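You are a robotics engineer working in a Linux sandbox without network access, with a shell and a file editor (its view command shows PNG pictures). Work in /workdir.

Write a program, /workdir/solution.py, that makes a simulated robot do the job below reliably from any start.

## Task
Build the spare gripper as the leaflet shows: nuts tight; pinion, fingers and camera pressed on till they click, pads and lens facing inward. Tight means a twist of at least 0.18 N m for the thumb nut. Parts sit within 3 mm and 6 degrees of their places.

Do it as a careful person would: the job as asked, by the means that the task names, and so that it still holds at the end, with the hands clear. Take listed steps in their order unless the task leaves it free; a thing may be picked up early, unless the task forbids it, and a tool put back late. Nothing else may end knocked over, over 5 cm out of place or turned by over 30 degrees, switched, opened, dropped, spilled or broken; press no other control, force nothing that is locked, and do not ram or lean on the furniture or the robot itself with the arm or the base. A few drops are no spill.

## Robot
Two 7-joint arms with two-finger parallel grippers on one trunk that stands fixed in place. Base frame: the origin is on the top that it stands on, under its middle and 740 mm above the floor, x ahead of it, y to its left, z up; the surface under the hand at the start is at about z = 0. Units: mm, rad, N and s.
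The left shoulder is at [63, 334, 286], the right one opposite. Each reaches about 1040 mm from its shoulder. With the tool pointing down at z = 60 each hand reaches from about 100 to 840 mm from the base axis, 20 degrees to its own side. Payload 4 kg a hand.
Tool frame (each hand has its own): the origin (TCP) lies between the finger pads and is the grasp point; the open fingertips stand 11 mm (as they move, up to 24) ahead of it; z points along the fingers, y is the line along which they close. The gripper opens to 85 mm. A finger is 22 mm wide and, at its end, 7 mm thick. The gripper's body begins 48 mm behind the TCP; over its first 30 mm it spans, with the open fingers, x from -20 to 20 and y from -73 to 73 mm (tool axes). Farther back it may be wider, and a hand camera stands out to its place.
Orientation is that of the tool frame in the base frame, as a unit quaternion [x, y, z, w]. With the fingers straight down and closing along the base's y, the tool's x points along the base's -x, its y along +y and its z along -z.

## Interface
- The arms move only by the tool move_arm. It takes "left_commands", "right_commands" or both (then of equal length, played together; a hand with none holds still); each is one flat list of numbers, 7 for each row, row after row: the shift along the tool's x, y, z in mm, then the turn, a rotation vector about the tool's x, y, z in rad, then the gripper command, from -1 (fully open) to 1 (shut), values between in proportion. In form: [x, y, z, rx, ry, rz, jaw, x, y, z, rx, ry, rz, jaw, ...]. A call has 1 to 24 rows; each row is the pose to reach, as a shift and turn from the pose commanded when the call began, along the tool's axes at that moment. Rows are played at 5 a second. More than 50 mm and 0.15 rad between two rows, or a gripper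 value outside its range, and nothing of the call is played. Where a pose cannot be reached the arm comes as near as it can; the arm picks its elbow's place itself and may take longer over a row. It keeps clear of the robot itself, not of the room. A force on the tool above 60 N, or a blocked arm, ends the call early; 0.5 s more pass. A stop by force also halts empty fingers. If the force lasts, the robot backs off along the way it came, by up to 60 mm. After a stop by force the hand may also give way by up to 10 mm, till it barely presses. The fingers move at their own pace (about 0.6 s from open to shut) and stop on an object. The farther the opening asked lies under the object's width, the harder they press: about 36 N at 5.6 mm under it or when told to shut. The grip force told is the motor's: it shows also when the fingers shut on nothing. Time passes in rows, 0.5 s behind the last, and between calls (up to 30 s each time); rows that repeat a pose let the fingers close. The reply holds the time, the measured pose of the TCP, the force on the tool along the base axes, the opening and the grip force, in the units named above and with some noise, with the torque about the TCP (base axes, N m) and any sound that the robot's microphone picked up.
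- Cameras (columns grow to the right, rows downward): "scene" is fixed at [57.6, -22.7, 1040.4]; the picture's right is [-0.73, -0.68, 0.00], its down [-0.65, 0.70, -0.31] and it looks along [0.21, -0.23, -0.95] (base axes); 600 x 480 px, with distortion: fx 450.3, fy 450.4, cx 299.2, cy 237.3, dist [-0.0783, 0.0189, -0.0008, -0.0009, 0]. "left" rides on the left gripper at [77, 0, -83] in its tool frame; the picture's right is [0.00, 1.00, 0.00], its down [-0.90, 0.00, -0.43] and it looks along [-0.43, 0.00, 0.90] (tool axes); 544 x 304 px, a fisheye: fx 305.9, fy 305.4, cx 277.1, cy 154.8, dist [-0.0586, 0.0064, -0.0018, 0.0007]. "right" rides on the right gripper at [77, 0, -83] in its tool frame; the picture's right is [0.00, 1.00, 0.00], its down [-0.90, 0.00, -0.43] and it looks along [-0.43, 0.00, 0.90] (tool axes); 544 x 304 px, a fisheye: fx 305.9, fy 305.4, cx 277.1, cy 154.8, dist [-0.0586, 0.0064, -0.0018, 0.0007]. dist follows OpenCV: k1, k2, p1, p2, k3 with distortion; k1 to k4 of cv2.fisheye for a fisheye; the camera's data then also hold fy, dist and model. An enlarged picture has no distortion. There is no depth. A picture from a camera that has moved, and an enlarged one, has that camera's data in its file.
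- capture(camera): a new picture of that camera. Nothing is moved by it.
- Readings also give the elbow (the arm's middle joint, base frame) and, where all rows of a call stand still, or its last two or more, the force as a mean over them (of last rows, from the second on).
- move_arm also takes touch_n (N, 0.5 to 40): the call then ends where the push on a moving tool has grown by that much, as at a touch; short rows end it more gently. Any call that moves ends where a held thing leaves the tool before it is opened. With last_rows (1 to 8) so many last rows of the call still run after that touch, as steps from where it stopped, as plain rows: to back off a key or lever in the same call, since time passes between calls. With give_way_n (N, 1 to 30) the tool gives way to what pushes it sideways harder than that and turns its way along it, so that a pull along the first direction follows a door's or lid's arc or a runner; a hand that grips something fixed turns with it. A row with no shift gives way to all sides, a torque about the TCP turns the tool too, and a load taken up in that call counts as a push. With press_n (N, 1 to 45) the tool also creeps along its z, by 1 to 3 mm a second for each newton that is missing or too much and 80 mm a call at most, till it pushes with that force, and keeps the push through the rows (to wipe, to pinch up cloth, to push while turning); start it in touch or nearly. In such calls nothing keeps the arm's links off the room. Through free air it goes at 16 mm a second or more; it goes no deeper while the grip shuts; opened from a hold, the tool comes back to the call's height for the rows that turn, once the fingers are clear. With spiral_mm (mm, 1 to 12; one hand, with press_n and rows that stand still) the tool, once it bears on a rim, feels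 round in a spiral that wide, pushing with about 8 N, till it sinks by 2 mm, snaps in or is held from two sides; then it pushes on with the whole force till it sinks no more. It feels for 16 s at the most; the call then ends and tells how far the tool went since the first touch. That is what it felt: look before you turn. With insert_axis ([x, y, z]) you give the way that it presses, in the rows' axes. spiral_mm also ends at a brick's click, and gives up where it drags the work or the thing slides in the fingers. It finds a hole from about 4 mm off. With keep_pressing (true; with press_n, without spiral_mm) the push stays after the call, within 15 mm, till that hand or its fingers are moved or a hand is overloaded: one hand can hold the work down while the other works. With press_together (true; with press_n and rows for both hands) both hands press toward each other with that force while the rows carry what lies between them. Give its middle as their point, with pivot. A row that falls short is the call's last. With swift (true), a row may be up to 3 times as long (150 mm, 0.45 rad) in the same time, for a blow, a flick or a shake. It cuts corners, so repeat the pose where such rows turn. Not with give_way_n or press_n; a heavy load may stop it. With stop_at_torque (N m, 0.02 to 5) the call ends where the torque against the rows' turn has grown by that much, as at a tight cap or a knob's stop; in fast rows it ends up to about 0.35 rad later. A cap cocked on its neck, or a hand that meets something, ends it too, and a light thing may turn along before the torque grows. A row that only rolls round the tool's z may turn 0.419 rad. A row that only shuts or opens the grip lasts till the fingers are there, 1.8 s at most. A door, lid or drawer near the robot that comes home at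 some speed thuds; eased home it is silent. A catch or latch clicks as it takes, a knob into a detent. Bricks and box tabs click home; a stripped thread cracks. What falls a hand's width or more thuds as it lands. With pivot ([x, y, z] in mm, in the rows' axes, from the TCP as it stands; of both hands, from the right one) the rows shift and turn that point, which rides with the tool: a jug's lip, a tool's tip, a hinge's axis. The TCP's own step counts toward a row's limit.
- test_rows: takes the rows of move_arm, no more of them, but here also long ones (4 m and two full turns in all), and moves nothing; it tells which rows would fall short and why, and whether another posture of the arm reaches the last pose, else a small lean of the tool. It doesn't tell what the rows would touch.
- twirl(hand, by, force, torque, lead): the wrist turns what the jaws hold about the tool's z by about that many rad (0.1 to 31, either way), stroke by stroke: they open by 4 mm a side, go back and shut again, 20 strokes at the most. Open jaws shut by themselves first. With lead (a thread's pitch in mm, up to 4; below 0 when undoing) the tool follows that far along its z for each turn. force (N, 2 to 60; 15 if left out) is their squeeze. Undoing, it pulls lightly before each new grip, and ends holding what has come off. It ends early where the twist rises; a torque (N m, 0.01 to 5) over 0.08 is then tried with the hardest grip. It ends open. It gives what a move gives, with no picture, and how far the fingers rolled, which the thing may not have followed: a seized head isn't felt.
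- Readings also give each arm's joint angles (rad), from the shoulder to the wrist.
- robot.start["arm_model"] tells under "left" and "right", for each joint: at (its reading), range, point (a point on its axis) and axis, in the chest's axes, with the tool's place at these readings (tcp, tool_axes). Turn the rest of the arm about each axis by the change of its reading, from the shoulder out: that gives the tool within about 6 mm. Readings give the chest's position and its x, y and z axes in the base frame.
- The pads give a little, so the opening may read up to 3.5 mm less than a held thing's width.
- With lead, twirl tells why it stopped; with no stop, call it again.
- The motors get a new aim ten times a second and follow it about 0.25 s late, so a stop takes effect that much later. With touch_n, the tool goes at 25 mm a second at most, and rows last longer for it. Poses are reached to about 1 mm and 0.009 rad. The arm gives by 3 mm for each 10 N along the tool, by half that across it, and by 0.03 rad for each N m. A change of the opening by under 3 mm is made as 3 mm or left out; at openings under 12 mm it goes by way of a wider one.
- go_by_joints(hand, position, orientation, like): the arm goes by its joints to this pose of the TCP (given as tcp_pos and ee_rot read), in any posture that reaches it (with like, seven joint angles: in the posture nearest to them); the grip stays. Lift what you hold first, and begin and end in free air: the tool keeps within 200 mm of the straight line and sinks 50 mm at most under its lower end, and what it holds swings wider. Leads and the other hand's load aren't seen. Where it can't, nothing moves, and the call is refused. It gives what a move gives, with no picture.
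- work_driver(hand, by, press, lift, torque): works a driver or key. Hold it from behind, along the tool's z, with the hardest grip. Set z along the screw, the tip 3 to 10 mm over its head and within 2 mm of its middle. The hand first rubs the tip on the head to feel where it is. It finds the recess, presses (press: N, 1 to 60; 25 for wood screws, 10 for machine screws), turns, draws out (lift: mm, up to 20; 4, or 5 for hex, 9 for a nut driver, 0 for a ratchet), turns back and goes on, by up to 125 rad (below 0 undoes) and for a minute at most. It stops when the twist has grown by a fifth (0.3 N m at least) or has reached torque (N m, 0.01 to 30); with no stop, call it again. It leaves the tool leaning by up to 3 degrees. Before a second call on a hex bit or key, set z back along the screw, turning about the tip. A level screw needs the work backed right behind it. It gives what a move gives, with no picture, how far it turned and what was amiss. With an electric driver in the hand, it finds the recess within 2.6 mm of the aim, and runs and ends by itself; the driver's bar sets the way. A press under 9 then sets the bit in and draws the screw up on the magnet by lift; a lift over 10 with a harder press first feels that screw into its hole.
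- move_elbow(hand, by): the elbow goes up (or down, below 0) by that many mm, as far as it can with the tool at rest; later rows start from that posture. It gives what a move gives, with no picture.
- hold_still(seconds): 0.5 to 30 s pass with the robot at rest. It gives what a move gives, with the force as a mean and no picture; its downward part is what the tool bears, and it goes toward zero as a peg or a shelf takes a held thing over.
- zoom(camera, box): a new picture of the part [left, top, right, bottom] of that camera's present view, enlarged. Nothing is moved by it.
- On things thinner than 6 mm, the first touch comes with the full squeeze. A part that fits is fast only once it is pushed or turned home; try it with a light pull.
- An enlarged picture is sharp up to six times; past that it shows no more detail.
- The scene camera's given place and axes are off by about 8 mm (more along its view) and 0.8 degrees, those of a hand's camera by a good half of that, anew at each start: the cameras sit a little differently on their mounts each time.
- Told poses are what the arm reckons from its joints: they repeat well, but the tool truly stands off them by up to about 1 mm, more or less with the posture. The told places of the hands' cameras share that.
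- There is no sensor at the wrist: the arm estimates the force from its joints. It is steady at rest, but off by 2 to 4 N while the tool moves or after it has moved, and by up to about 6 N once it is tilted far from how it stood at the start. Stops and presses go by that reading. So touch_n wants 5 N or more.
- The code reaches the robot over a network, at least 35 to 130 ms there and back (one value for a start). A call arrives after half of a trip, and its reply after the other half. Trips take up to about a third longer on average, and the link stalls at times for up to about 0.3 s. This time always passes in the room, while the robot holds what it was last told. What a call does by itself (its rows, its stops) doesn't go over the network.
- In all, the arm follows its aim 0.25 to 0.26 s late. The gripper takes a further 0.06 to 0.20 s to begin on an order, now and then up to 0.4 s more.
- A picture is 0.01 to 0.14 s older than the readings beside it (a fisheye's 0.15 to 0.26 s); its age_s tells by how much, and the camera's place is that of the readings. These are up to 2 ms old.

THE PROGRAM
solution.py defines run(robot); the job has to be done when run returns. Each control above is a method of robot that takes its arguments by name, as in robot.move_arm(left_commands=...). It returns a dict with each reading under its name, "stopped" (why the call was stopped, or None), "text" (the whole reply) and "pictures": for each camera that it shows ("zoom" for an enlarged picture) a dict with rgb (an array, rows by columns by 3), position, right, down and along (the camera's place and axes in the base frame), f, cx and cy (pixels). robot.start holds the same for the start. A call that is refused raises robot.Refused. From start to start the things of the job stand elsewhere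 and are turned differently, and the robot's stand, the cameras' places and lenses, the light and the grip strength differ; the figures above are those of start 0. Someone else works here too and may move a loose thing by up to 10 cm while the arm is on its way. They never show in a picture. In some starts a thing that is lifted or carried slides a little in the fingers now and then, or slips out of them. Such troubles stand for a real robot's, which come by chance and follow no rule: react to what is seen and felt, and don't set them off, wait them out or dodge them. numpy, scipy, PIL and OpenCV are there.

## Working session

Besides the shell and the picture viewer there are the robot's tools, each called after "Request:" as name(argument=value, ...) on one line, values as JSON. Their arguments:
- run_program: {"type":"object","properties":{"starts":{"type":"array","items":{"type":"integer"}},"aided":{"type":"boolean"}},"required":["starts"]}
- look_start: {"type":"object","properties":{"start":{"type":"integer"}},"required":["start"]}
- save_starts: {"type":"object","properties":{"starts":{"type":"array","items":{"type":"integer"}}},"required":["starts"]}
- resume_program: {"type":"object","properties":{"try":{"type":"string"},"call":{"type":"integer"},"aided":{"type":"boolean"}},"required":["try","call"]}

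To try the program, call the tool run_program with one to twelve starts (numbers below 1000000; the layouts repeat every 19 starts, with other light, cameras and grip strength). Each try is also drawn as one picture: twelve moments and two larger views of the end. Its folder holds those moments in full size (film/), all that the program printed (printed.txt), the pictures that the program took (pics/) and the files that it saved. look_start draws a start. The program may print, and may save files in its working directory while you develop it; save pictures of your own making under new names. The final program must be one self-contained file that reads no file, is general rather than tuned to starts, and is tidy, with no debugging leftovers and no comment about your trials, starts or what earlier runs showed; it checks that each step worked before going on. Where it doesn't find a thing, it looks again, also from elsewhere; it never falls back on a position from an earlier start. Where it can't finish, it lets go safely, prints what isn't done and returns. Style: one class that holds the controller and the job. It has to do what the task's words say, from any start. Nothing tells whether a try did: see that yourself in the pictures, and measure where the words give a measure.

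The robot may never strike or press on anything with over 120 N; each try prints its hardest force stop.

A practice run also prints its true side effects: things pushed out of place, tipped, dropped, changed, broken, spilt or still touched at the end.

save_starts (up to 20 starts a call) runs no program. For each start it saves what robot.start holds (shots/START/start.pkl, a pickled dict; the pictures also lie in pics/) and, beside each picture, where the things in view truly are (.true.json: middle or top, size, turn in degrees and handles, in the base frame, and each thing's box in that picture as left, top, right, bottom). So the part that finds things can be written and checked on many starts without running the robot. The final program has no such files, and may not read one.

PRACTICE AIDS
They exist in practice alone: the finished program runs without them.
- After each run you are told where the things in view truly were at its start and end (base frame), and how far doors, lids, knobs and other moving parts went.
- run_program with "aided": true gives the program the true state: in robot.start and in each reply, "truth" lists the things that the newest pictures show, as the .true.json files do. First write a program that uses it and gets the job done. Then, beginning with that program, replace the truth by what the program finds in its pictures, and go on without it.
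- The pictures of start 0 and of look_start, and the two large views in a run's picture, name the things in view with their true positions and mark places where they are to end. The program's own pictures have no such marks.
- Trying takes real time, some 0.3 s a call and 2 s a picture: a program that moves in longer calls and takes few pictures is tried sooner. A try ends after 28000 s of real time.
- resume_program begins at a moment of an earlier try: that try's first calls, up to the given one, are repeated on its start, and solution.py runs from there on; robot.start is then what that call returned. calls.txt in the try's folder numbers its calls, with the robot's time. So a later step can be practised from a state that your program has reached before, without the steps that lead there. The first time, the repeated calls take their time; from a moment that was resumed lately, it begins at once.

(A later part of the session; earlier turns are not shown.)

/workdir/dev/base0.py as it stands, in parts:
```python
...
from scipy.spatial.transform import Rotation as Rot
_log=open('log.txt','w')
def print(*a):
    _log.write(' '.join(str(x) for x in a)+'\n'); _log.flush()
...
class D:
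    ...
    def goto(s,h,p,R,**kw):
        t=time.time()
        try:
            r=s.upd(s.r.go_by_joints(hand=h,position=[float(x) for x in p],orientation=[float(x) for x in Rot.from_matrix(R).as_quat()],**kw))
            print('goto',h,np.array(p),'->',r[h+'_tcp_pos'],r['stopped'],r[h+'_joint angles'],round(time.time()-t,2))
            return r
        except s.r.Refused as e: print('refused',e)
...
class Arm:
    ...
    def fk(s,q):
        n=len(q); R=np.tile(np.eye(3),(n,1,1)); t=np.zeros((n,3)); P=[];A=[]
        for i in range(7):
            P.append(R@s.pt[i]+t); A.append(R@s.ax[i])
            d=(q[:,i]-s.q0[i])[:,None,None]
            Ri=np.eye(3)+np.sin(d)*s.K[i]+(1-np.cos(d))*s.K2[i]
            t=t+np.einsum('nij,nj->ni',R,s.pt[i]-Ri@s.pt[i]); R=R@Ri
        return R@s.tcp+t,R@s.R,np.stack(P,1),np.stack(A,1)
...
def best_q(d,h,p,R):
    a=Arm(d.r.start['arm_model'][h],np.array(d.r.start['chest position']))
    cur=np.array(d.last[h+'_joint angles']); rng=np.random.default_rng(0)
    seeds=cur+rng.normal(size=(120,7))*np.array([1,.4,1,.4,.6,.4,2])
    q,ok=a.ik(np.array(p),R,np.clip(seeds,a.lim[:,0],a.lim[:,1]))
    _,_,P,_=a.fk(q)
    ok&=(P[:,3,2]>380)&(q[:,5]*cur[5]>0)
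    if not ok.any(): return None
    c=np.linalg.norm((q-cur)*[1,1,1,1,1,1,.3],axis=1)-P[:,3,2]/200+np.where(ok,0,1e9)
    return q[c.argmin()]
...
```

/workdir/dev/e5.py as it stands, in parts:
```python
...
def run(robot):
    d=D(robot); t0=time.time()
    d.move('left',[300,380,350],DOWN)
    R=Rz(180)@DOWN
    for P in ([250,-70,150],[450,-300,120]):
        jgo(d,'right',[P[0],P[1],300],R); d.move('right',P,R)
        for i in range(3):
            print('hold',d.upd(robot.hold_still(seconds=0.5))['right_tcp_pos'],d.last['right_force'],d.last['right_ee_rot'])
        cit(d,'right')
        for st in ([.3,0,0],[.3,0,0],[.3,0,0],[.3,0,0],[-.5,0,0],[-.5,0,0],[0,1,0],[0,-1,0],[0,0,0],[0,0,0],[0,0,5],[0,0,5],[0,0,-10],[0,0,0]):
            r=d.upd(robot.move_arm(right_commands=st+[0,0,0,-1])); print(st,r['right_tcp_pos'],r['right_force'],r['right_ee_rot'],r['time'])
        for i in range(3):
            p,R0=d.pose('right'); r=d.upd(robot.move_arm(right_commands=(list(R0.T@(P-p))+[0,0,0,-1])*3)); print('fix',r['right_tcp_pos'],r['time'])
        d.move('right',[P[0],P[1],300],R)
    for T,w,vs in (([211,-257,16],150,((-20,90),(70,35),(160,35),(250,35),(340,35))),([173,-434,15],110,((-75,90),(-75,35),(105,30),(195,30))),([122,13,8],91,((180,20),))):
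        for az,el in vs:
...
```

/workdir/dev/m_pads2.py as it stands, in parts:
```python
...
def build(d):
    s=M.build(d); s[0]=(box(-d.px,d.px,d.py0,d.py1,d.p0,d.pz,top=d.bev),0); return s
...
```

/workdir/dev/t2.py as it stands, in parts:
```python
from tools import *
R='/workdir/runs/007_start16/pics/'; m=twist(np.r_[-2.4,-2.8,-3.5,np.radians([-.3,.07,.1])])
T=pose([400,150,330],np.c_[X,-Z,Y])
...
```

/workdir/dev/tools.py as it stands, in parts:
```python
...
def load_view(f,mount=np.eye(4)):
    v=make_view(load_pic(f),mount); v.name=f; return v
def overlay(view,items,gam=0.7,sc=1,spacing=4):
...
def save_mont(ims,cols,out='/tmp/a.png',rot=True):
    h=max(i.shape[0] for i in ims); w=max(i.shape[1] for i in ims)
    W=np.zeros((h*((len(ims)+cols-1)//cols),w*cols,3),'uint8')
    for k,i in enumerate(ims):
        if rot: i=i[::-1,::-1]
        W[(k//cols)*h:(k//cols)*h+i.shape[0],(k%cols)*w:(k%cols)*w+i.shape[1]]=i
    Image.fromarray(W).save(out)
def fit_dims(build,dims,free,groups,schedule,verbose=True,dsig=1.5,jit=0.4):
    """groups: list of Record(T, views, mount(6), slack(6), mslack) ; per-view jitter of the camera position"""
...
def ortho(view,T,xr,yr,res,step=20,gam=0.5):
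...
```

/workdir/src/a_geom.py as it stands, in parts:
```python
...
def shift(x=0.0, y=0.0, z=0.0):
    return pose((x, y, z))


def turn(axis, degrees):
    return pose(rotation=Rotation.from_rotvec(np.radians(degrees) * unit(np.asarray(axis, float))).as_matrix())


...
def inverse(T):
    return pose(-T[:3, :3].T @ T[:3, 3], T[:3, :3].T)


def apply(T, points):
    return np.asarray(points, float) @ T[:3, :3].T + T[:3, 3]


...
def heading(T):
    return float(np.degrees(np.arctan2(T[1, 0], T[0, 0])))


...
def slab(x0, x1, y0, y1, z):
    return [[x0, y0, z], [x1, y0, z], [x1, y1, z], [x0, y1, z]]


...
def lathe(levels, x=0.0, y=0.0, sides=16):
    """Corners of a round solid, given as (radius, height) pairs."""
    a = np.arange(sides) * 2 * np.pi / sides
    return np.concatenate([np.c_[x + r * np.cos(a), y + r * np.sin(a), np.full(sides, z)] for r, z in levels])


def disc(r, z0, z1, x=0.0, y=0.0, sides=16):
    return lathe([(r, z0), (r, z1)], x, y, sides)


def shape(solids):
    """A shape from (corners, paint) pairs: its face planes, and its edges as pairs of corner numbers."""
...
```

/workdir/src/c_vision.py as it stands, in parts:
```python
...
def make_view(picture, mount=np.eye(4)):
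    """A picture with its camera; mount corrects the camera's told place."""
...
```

View /tmp/a.png

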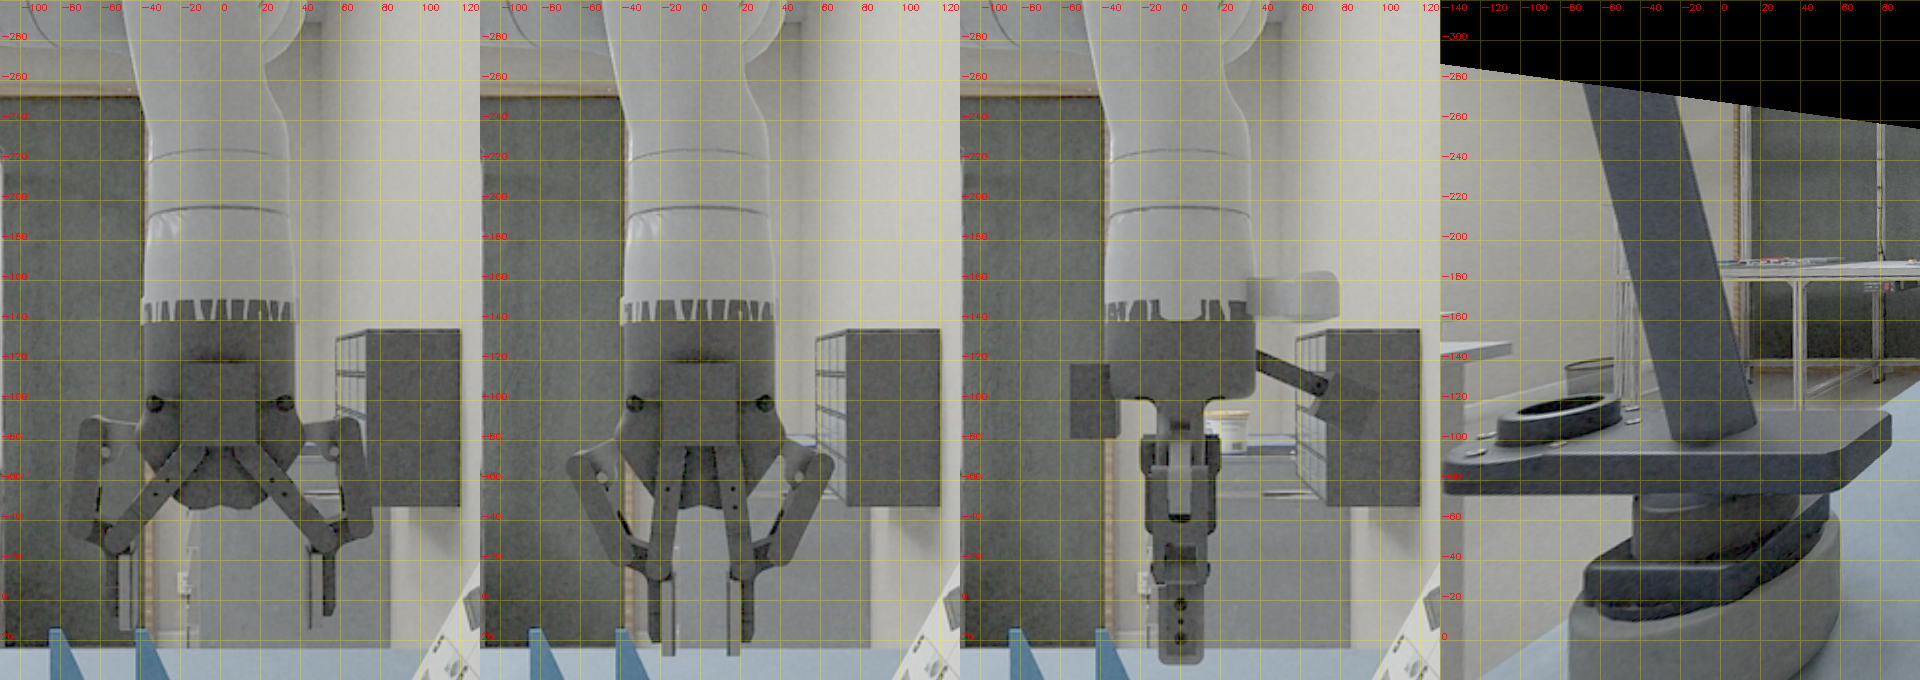

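```bash
cd /workdir/dev; cat > m_parts.py <<'EOF'
from tools import *
def V(run,ks): return [load_view(f'/workdir/runs/{run}/pics/{k:03d}_zoom.png') for k in ks]
def G(T,views,m=np.zeros(6),ms=1,slack=[5,5,3,.01,.01,3]): return Record(T=T,views=views,mount=np.array(m,float),mount0=np.array(m,float),slack=slack,ms=ms)
ims=[]
def go(name,build,dims,fixed,groups,show,pre=[5,3,2,1]):
    print(name); fit_dims(build,dims,[],groups,pre,jit=.5,verbose=False)
    dims=fit_dims(build,dims,[k for k in dims if k not in fixed],groups,[1.5,1,.7,.5,.3,.2],jit=.6)
    f=shape(build(Record(**dims)))
    for gi,vi in show: ims.append(overlay(groups[gi].views[vi],[(f,groups[gi].T)]))
    return groups
m16=np.r_[-2.4,-2.8,-3.5,np.radians([-.3,.07,.1])]
def motor(d):
    s=[(box(-22,22,-15,15,0,d.h,foot=d.f),0),(disc(d.br,d.h,d.bh),1),(lathe([(d.r,d.bh),(d.r,d.sh-1),(d.r-1,d.sh)]),1)]
    for g in (1,-1): s.append((box(-d.lx,d.lx,*sorted((g*15,g*15.05)),d.l0,d.l1),2))
    return s
g=go('motor',motor,dict(h=35,f=1.5,br=7,bh=37,r=3,sh=46,lx=17,l0=12,l1=24),[],[G(shift(459,106,0)@turn(Z,30),V('005_start1',[8,16,23,30,37]))],[(0,2)])
mL=g[0].mount
def pinion(d):
    s=[(disc(d.r0,0,d.h,sides=20),0),(disc(d.b,d.h,d.h+.03),1)]
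    for k in range(20): s.append((apply(turn(Z,18*k),[[x,y,z] for z in (0,d.h) for x,y in ((d.r0-.3,-d.w0),(d.r0-.3,d.w0),(d.r1,d.w1),(d.r1,-d.w1))]),0))
    return s
go('pinion',pinion,dict(r0=11.3,r1=13,h=9,b=3.1,w0=1.3,w1=.45),[],[G(shift(363,92,6)@turn(Z,161),V('005_start1',[44,52]),mL,.1,[5,5,.3,.01,.01,9])],[(0,1)],[3,2,1,.5])
def rack(d):
    return [(box(d.x0,d.x0+84,d.y0,d.y1,0,d.h),0),(box(d.x0,d.x1,d.y1,d.y2,0,d.h),0),(box(-d.px,d.px,-d.py,d.py,d.h,d.ph,top=d.c),0)]
g=go('rack',rack,dict(x0=-8,x1=8,y0=-23.5,y1=-13,y2=6,h=8,px=6,py=6,ph=32,c=1.5),[],[G(shift(406,-91,20)@turn(Z,-168)@turn(Y,-5)@shift(-34,8.5,-16),V('005_start1',[69,76,83,90]),slack=[5,5,3,3,3,3])],[(0,0),(0,2)])
mR=g[0].mount
def finger(d):
    return [(box(-d.b,d.b,-d.by,d.by,0,d.h),0),(np.array(slab(d.x0,d.x1,-d.y,d.y,d.h)+slab(d.x2,d.x1,-d.y,d.y,d.L)),0),(box(d.x1,d.x3,-d.py,d.py,d.p0,d.p1),1)]
go('finger',finger,dict(b=11,by=11,h=21,x0=-11,x1=9,y=9,x2=2,L=68,x3=12,py=8.5,p0=35,p1=67),[],[G(shift(211,-257,16)@turn(Z,70)@turn(X,92)@shift(-.5,0,-34),V('007_start16',[62,70,77]),m16,.1,[5,5,3,3,3,3])],[(0,0),(0,1),(0,2)])
def camera(d):
    return [(box(-d.x,d.x,-d.y,d.y,0,d.h),0),(apply(shift(0,0,d.lz)@turn(X,90),disc(d.r,d.y,d.ly,sides=24)),1)]
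go('camera',camera,dict(x=19,y=12,h=30,lz=18,r=8.5,ly=17),[],[G(shift(173,-434,0)@turn(Z,-165)@shift(0,2.5,0),V('007_start16',[85,100]),m16,.1,[5,5,.5,.01,.01,3]),G(shift(261,-240,6)@turn(Z,-129)@shift(0,2.5,0),V('005_start1',[124,132]),mR,.2,[5,5,.5,.01,.01,3])],[(0,1)])
def cover(d):
    s=[(box(-86,86,-d.y,d.y,0,d.h),0)]
    for T in (np.eye(4),turn(Z,180)): s+=[(apply(T,disc(d.r,d.h,d.h+.03,x=d.hx)),1),(apply(T,box(d.s0,d.s1,-d.sy,d.sy,d.h,d.h+.03)),1)]
    return s
go('cover',cover,dict(y=28,h=5,r=4,hx=74.5,s0=20.5,s1=47.5,sy=7.5),[],[G(shift(337,-260,18)@turn(Z,-90),V('005_start1',[139,146]),mR,.2)],[(0,0)])
def bracket(d):
    return [(box(-d.x,d.x,-d.y,d.y,d.z0,d.h),0),(box(-d.tx,d.tx,-d.y,d.y,d.h,75,top=d.c),0),(box(-d.ox,d.ox,-d.oy,d.oy,-3,d.z0),1)]
go('bracket',bracket,dict(x=12,y=4,h=65,tx=6,c=1.5,ox=18,oy=13,z0=15),[],[G(shift(257,-310,9)@turn(Z,-90),V('005_start1',[146,152,159]),mR,.2,[5,5,1,1,1,3])],[(0,1),(0,2)])
save_mont([cv2.resize(i,None,fx=.85,fy=.85,interpolation=cv2.INTER_AREA) for i in ims],4)
EOF
python3 m_parts.py
```

```text
motor
share 0.93 h=34.90? f=1.26? br=7.14 bh=37.00? r=3.02 sh=45.29? lx=17.11 l0=12.56? l1=24.48?
  T [459.46 106.58   1.8 ] [-0.   -0.   29.81] mount [ 0.52 -2.09  1.47] [-1.09 -0.02  0.08] jit [0.12 0.11 0.11]
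pinion
share 0.90 r0=11.64 r1=13.32 h=9.03 b=3.21 w0=1.46 w1=0.53
  T [363.78  92.8    7.02] [ -0.     0.   167.93] mount [ 0.52 -2.13  1.47] [-1.06 -0.02  0.08] jit [0.15 0.07 0.09]
rack
share 0.80 x0=-8.10 x1=8.05 y0=-23.51 y1=-13.06 y2=7.12 h=8.51 px=6.03 py=6.09 ph=31.40 c=1.54
  T [439.1  -92.99   1.21] [  -0.14   -4.86 -168.13] mount [-2.39 -2.42 -0.31] [ 0.24 -0.03 -0.22] jit [0.04 0.05 0.16]
finger
share 0.91 b=11.05 by=11.11 h=21.06 x0=-10.99 x1=9.01 y=8.82 x2=1.91 L=67.60? x3=12.01 py=8.43 p0=35.81 p1=66.72?
  T [ 179.54 -245.55   17.1 ] [92.28 -0.   70.02] mount [-2.35 -3.15 -3.5 ] [-0.29  0.07  0.11] jit [0.46 0.37 0.15]
camera
share 0.86 x=18.97 y=11.93 h=29.82 lz=17.75 r=9.16 ly=16.93
  T [ 174.72 -437.31   -0.16] [   0.      0.   -164.63] mount [-2.03 -3.11 -3.46] [-0.3   0.08  0.09] jit [0.21 0.57 0.43]
  T [ 262.61 -241.87    5.46] [   0.     -0.   -129.01] mount [-2.44 -2.84 -0.46] [ 0.21 -0.04 -0.23] jit [0.18 0.13 0.2 ]
cover
share 0.93 y=27.83 h=4.48 r=3.80 hx=74.21 s0=20.56 s1=47.96 sy=7.06
  T [ 336.38 -260.3    17.34] [ -0.     0.   -89.97] mount [-2.41 -2.72 -0.44] [ 0.25 -0.04 -0.2 ] jit [0.07 0.   0.07]
bracket
share 0.87 x=11.90 y=3.98 h=65.04 tx=5.96 c=1.19 ox=17.90 oy=12.87 z0=14.69
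  T [ 256.4  -310.26    8.39] [ -0.07   0.   -89.96] mount [-2.47 -2.73 -0.7 ] [ 0.26 -0.03 -0.21] jit [0.08 0.15 0.09]
```

View /tmp/a.png

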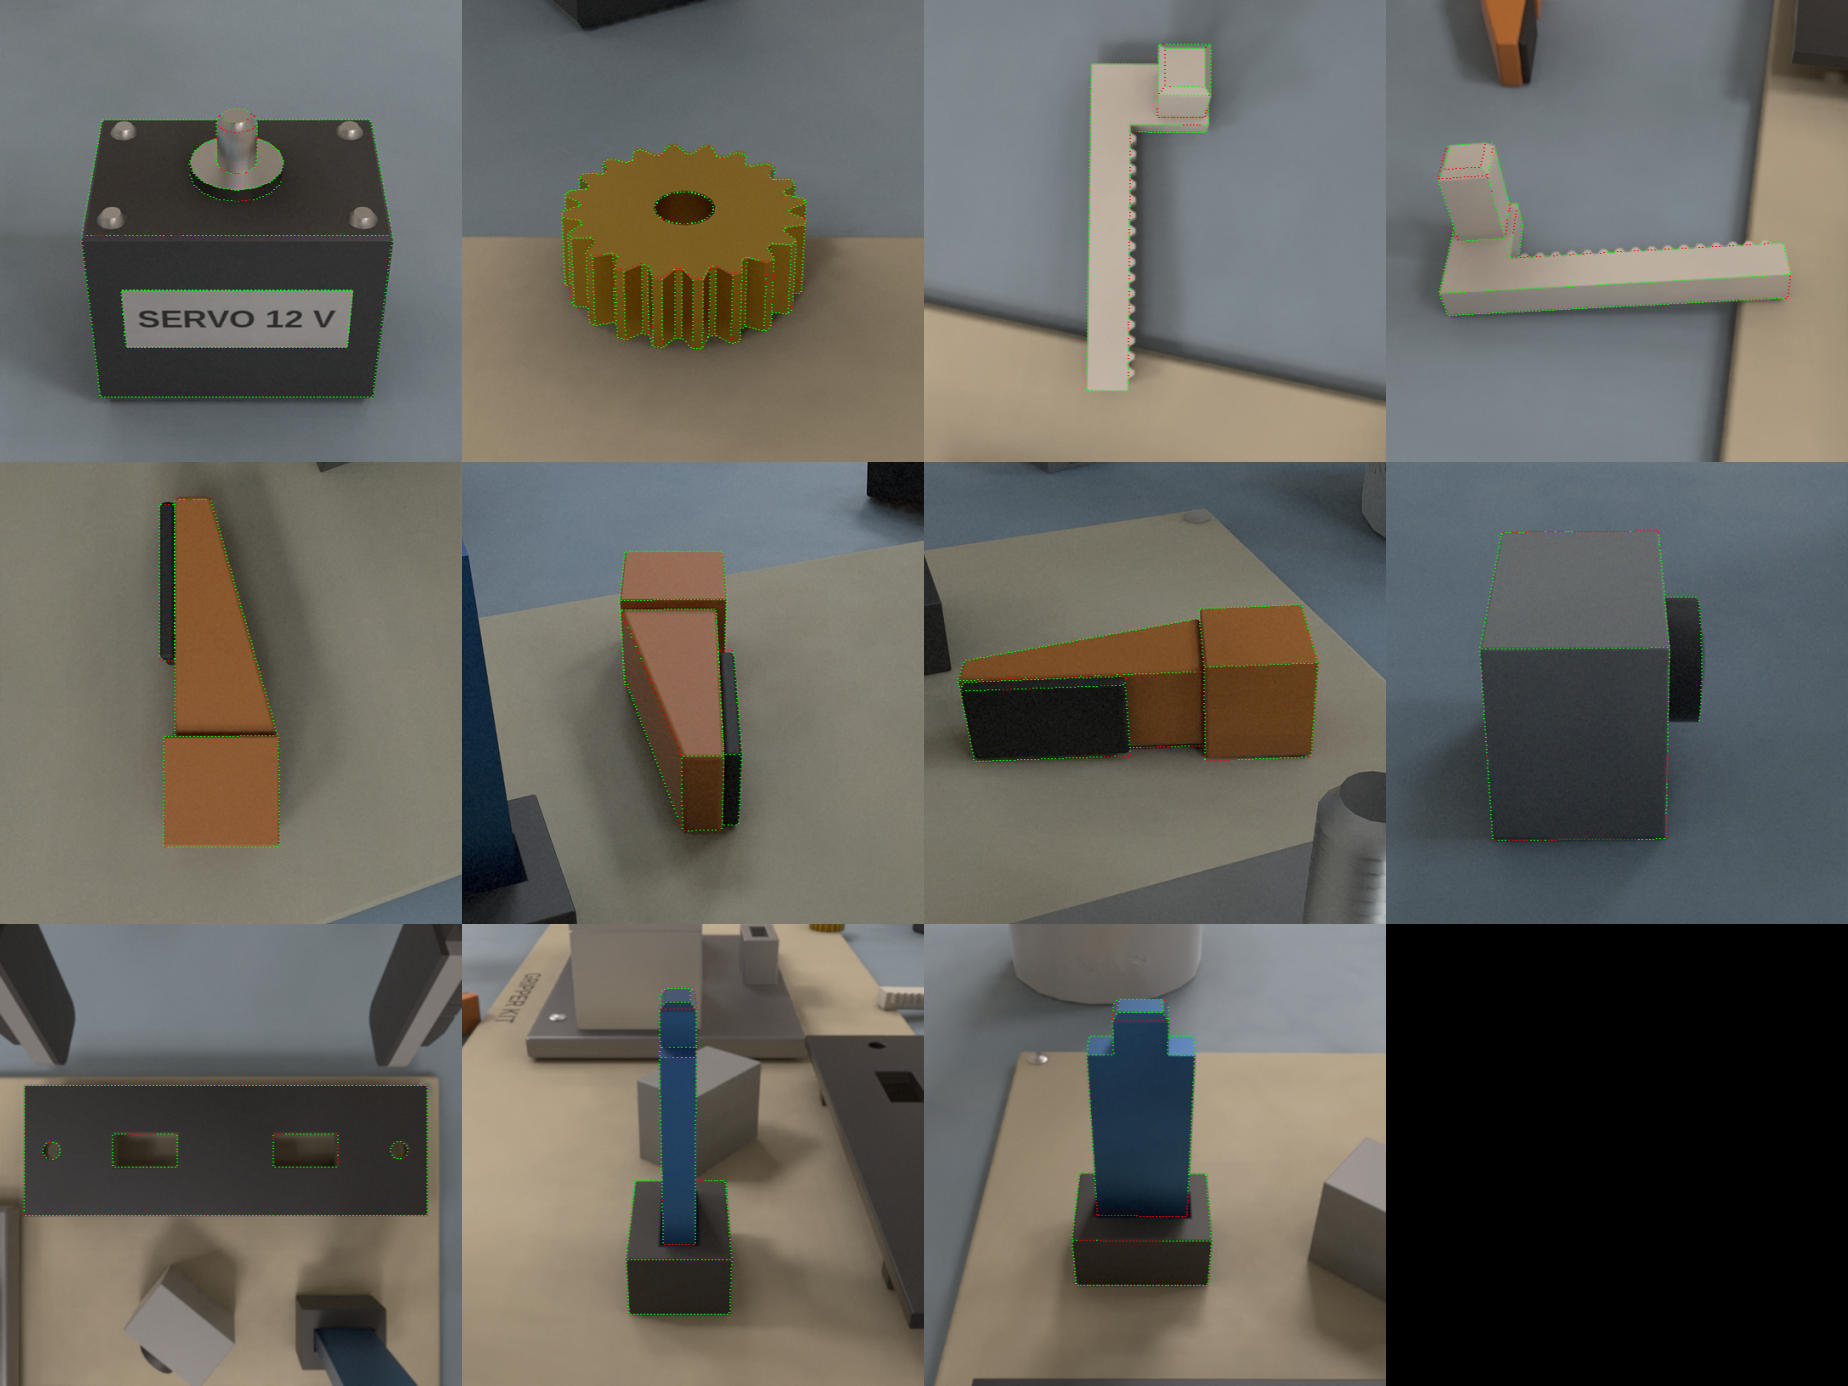

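```bash
cd /workdir/dev; cat >> tools.py <<'EOF'
import pickle
def truth(s):
    d={}
    for c in ['scene','left','right']:
        for t in json.load(open(f'/workdir/shots/{s%19}/pics/000_{c}.true.json'))['things']: d[(t['name'],tuple(t['centre']))]=t
    return list(d.values())
def true_H(s):
    b=[t for t in truth(s) if t['name']=='camera bracket'][0]
    return shift(b['centre'][0],b['centre'][1],0)@turn(Z,b['yaw'])@shift(-240,-20.5,0)
def start_of(s): return pickle.load(open(f'/workdir/shots/{s}/start.pkl','rb'))
EOF
cat > t3.py <<'EOF'
from tools import *
ims=[]
for s in (1,3,7,9):
    v=make_view(start_of(s)['pictures']['scene']); H=true_H(s)
    im=ortho(v,H@turn(X,180),(-900,700),(-700,400),2,step=100,gam=.7)
    if s==1:
      for k in range(19):
        for t in truth(k):
            p=apply(inverse(true_H(k)),t['centre']); c=(255,0,0) if 'leaflet' in t['name'] else (0,255,255)
            cv2.circle(im,(int((p[0]+900)/2),int((700-p[1])/2)),2,c,-1)
    ims.append(im)
save_mont(ims,2,rot=False)
for k in range(19):
    Hi=inverse(true_H(k)); print(k,'robot',Hi[:2,3].round(),round(heading(Hi)),[(t['name'][:5],apply(Hi,t['centre'])[:2].round().tolist(),round((t['yaw']+heading(Hi)+180)%360-180)) for t in truth(k) if t['name'].split()[-1] in('leaflet','board','cover')])
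P=np.array([apply(inverse(true_H(k)),t['centre']) for k in range(19) for t in truth(k) if t['name'].split()[-1] in('nut','finger','rack','motor','pinion','camera')]); print(P.min(0),P.max(0))
EOF
python3 t3.py
```

```text
0 robot [-170. -236.] 90 [('slott', [190.0, 101.0], 0), ('gripp', [-78.0, 350.0], -7), ('small', [-361.0, 26.0], -90)]
1 robot [ -70. -236.] 90 [('slott', [190.0, 101.0], 0), ('gripp', [110.0, 414.0], -8), ('small', [-361.0, 26.0], -90)]
2 robot [-220.  -86.] 45 [('slott', [190.0, 100.0], 0), ('gripp', [-19.0, 383.0], -4)]
3 robot [-420. -186.] 90 [('slott', [190.0, 101.0], 0), ('small', [-361.0, 26.0], -90), ('stand', [-620.0, 455.0], 0), ('gripp', [-100.0, 378.0], 6)]
4 robot [ -70. -236.] 90 [('slott', [200.0, 90.0], -1), ('small', [-361.0, 26.0], -90), ('gripp', [18.0, 433.0], -2)]
5 robot [-470. -186.] 90 [('slott', [199.0, 80.0], -8), ('stand', [-620.0, 455.0], 0), ('small', [-361.0, 26.0], -90)]
6 robot [-220.  -86.] 45 [('slott', [203.0, 88.0], 0), ('gripp', [138.0, 402.0], 11)]
7 robot [-420. -186.] 90 [('slott', [205.0, 98.0], 1), ('small', [-361.0, 26.0], -90), ('stand', [-620.0, 455.0], 0)]
8 robot [ -70. -236.] 90 [('slott', [204.0, 88.0], -1), ('gripp', [-93.0, 358.0], -8)]
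9 robot [-220.  -86.] 45 [('slott', [190.0, 100.0], 0), ('gripp', [-33.0, 400.0], 4)]
10 robot [-270.  -37.] 45 [('slott', [204.0, 103.0], 0), ('gripp', [-17.0, 340.0], 3)]
11 robot [-520. -186.] 90 [('slott', [190.0, 100.0], 0), ('stand', [-620.0, 455.0], 0), ('small', [-361.0, 26.0], -90)]
12 robot [-270.   64.] 0 [('slott', [190.0, 100.0], 0), ('gripp', [136.0, 326.0], -4)]
13 robot [-220.  -86.] 45 [('slott', [190.0, 100.0], 0), ('gripp', [70.0, 368.0], -7)]
14 robot [ -70. -236.] 90 [('slott', [190.0, 77.0], 0), ('gripp', [59.0, 381.0], 0)]
15 robot [-220.  -86.] 45 [('slott', [200.0, 83.0], -1), ('gripp', [75.0, 388.0], 8)]
16 robot [ -70. -236.] 90 [('slott', [190.0, 101.0], 0), ('gripp', [-52.0, 389.0], 1)]
17 robot [-170.  -36.] 45 [('slott', [203.0, 88.0], -4), ('gripp', [102.0, 426.0], 4)]
18 robot [-220.  -86.] 45 [('slott', [190.0, 100.0], 0), ('gripp', [-111.0, 409.0], -8)]
[-344.   -219.92    5.  ] [364.  249.5  29. ]
```

View /tmp/a.png

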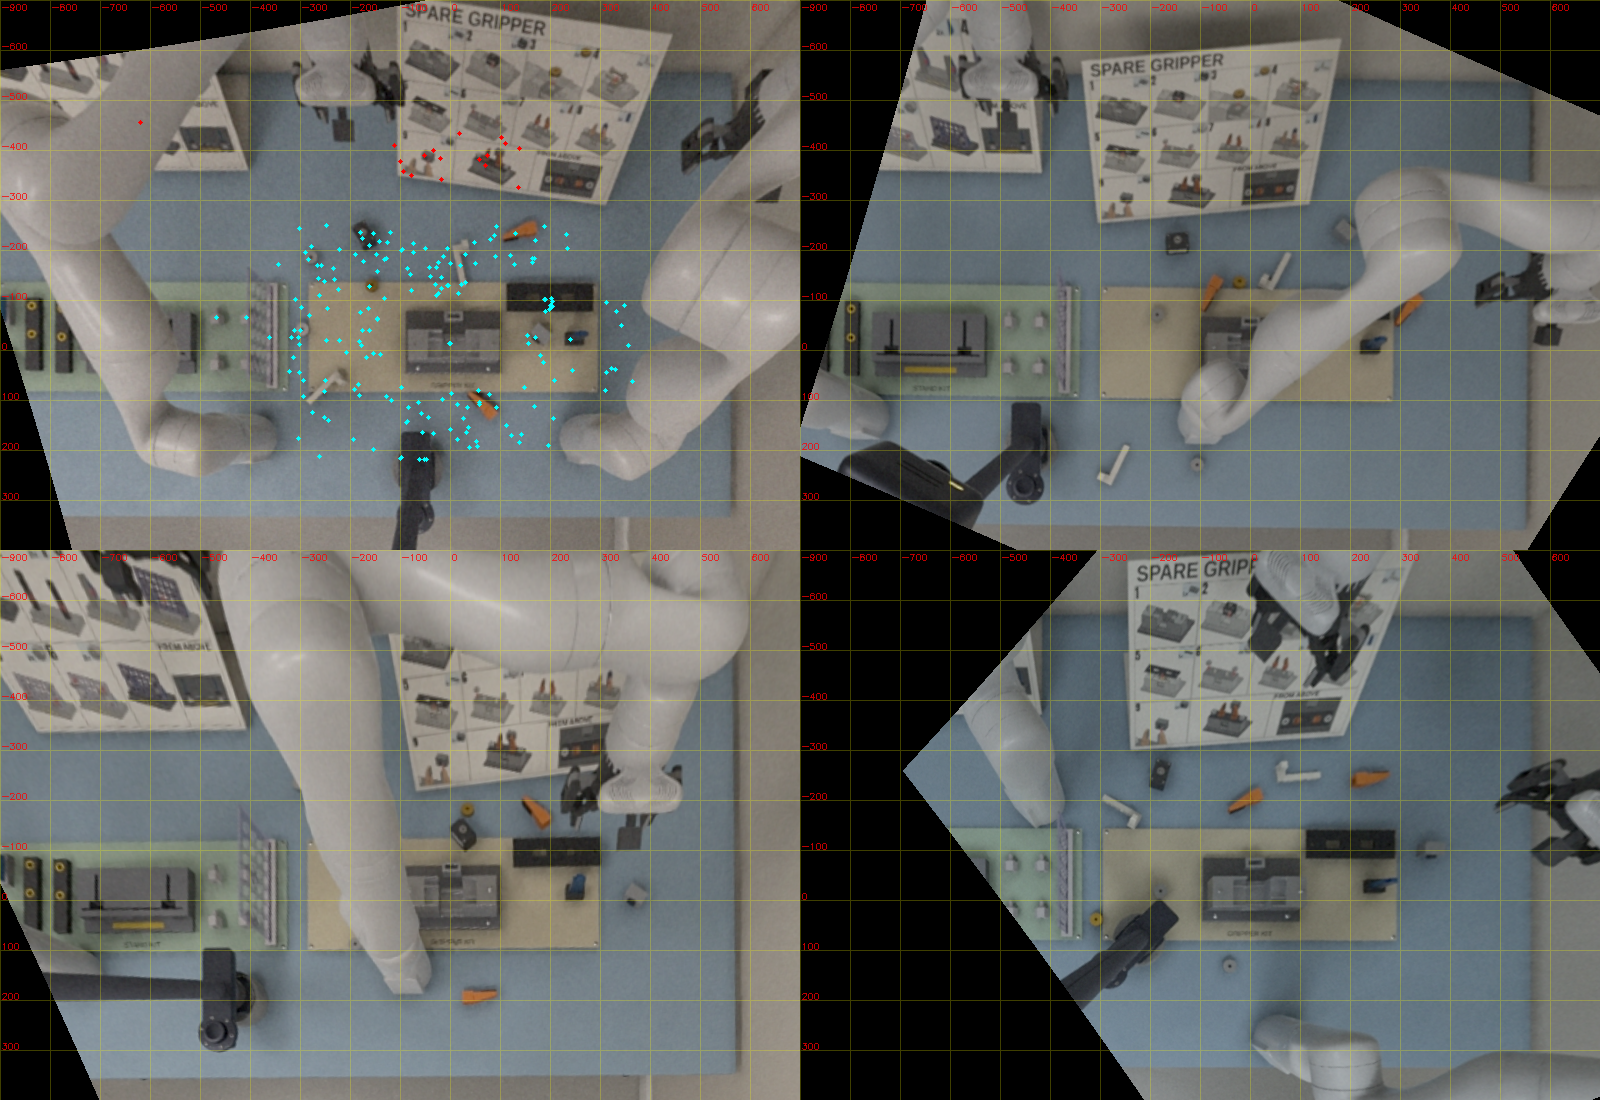

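```bash
cd /workdir/dev; cat > t4.py <<'EOF'
from tools import *
import ast
R='/workdir/runs/007_start16/'
calls=[l.split() for l in open(R+'calls.txt')]
dur=[float(c[1])-float(p[1]) for p,c in zip(calls,calls[1:]) if c[3]=='go_by_joints']
qs=[(l.split()[1],np.array(ast.literal_eval(l[l.rindex('['):l.rindex(']')+1]))) for l in open(R+'log.txt') if l.startswith('goto')]
last={}
for d,(h,q) in zip(dur,qs):
    if h in last: print(h,'%.1f'%d,q-last[h], 'max %.2f norm %.2f'%(abs(q-last[h]).max(),np.linalg.norm(q-last[h])))
    last[h]=q
exec(open('base0.py').read().replace("_log=open('log.txt','w')","_log=sys.stdout"))
S=start_of(0)
for h in ('left','right'):
    a=Arm(S['arm_model'][h],np.array(S['chest position'])); p,R,P,A=a.fk(np.zeros((1,7))); print(h,p,R,P,A)
for s in range(19):
    S=start_of(s); a=Arm(start_of(0)['arm_model']['right'],np.array(S['chest position'])); print(s,a.fk(np.array([S['right_joint angles']]))[0][0]-S['right_tcp_pos'],S['right_joint angles'])
EOF
python3 t4.py
```

```text
right 3.5 [-0.48  0.14  0.41 -0.17 -0.04  0.03  0.9 ] max 0.90 norm 1.13
right 9.0 [-0.08 -0.12 -0.07  0.38 -0.15  0.14  2.86] max 2.86 norm 2.90
right 9.7 [-0.08  0.07 -0.06 -0.04 -0.01  0.05 -3.12] max 3.12 norm 3.12
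right 2.3 [ 0.48  0.03 -0.43 -0.01  0.4   0.02  0.52] max 0.52 norm 0.92
right 8.7 [-1.15 -0.11  0.86  0.07 -0.36 -0.05  2.75] max 2.75 norm 3.12
right 4.9 [-0.31  0.01 -0.35  0.   -0.    0.03 -0.91] max 0.91 norm 1.03
right 3.9 [ 0.63  0.09 -0.3  -0.03  0.39  0.05 -1.77] max 1.77 norm 1.95
right 4.1 [ 0.85  0.4  -0.24 -0.42 -0.59 -0.02 -1.14] max 1.14 norm 1.66
right 0.9 [-0.05 -0.04 -0.02 -0.08  0.01  0.13 -0.02] max 0.13 norm 0.17
right 2.8 [-0.46 -0.67  0.45  0.8  -0.27 -0.13  0.19] max 0.80 norm 1.28
right 3.8 [ 1.05  0.2  -0.68 -0.81  0.76  0.1  -1.07] max 1.07 norm 2.00
right 3.3 [ 0.04 -0.04  0.06  0.03 -0.08  0.06 -0.86] max 0.86 norm 0.86
right 3.6 [-0.9  -0.02  0.77  0.23 -0.09 -0.3   0.98] max 0.98 norm 1.58
right 3.8 [-0.27  0.08  0.14 -0.05 -1.02  0.37  0.46] max 1.02 norm 1.22
left 5.3 [-0.12  0.   -0.14 -0.    0.03  0.    1.54] max 1.54 norm 1.55
right 0.9 [0. 0. 0. 0. 0. 0. 0.] max 0.00 norm 0.00
left [[  59.98  328.71 1330.41]] [[[-1. -0. -0.]
  [ 0. -1.  0.]
  [-0.  0.  1.]]] [[[  60.1   330.    157.5 ]
  [  60.09  335.36  285.8 ]
  [  60.08  341.74  496.26]
  [  60.09  335.34  706.56]
  [  60.07  328.97  914.97]
  [  60.04  328.81 1020.91]
  [  59.98  328.68 1188.41]]] [[[ 0.  0. -1.]
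  [ 0.  1.  0.]
  [-0.  0.  1.]
  [ 0.  1.  0.]
  [-0.  0.  1.]
  [ 0.  1. -0.]
  [-0.  0.  1.]]]
right [[  59.85 -328.72 1330.48]] [[[-1.  0. -0.]
  [-0. -1. -0.]
  [-0. -0.  1.]]] [[[  60.1  -330.    157.5 ]
  [  60.1  -335.36  285.8 ]
  [  60.09 -341.79  496.26]
  [  60.06 -335.39  706.56]
  [  60.05 -329.05  914.99]
  [  59.97 -328.85 1020.98]
  [  59.96 -328.67 1188.48]]] [[[ 0.  0.  1.]
  [-0.  1.  0.]
  [ 0. -0. -1.]
  [-0.  1.  0.]
  [ 0.  0. -1.]
  [-0.  1.  0.]
  [ 0.  0. -1.]]]
0 [0.22 0.42 0.18] [-0.244, 0.066, 0.368, 1.597, -0.024, 1.484, -2.527]
1 [-0.61 -0.17 -0.43] [0.56, 0.339, 1.161, 1.562, -0.312, 1.447, -2.524]
2 [0.33 0.53 0.66] [0.374, 0.232, 0.951, 1.637, -0.194, 1.37, -2.538]
3 [ 0.02 -0.48  0.34] [-0.934, 0.426, 0.504, 1.37, -0.202, 1.396, -1.707]
4 [0.1  0.81 0.06] [2.136, -0.52, 1.323, 1.71, 0.504, 1.569, 2.292]
5 [ 0.26 -0.03 -0.47] [-1.485, 0.077, 0.091, 1.574, -0.007, 1.492, -1.564]
6 [ 0.12  0.27 -0.26] [-0.155, 0.22, 0.538, 1.428, -0.112, 1.525, -2.454]
7 [-0.02 -0.03 -0.03] [-0.984, 0.096, 0.309, 1.684, -0.03, 1.367, -1.845]
8 [-0.03  0.55  0.14] [0.613, 0.33, 1.326, 1.491, -0.321, 1.567, -2.442]
9 [-0.23  0.5  -0.36] [-0.651, 0.567, -1.285, 1.566, 0.548, 1.422, 2.468]
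10 [ 0.12  0.37 -0.28] [-0.209, 0.323, 0.497, 1.515, -0.155, 1.344, -2.421]
11 [-0.06  0.24  0.29] [-1.482, 0.082, 0.094, 1.641, -0.007, 1.419, -1.564]
12 [-0.56 -0.06 -0.27] [-2.248, -0.714, -1.264, 1.709, -0.677, 1.665, -2.138]
13 [-0.15  0.73  0.15] [-0.332, 0.218, 0.384, 1.477, -0.082, 1.463, -2.424]
14 [ 0.07 -1.    0.46] [-0.037, 0.15, 0.529, 1.787, -0.08, 1.223, -2.555]
15 [ 0.07 -0.25  0.09] [2.094, -0.529, 1.283, 1.724, 0.506, 1.581, 2.293]
16 [ 0.    0.11 -0.2 ] [-0.12, 0.091, 0.501, 1.672, -0.044, 1.388, -2.513]
17 [-0.34  0.    0.18] [2.08, -0.546, 1.302, 1.812, 0.525, 1.501, 2.279]
18 [ 0.32 -0.52  0.47] [0.394, 0.368, 1.026, 1.403, -0.312, 1.541, -2.532]
```

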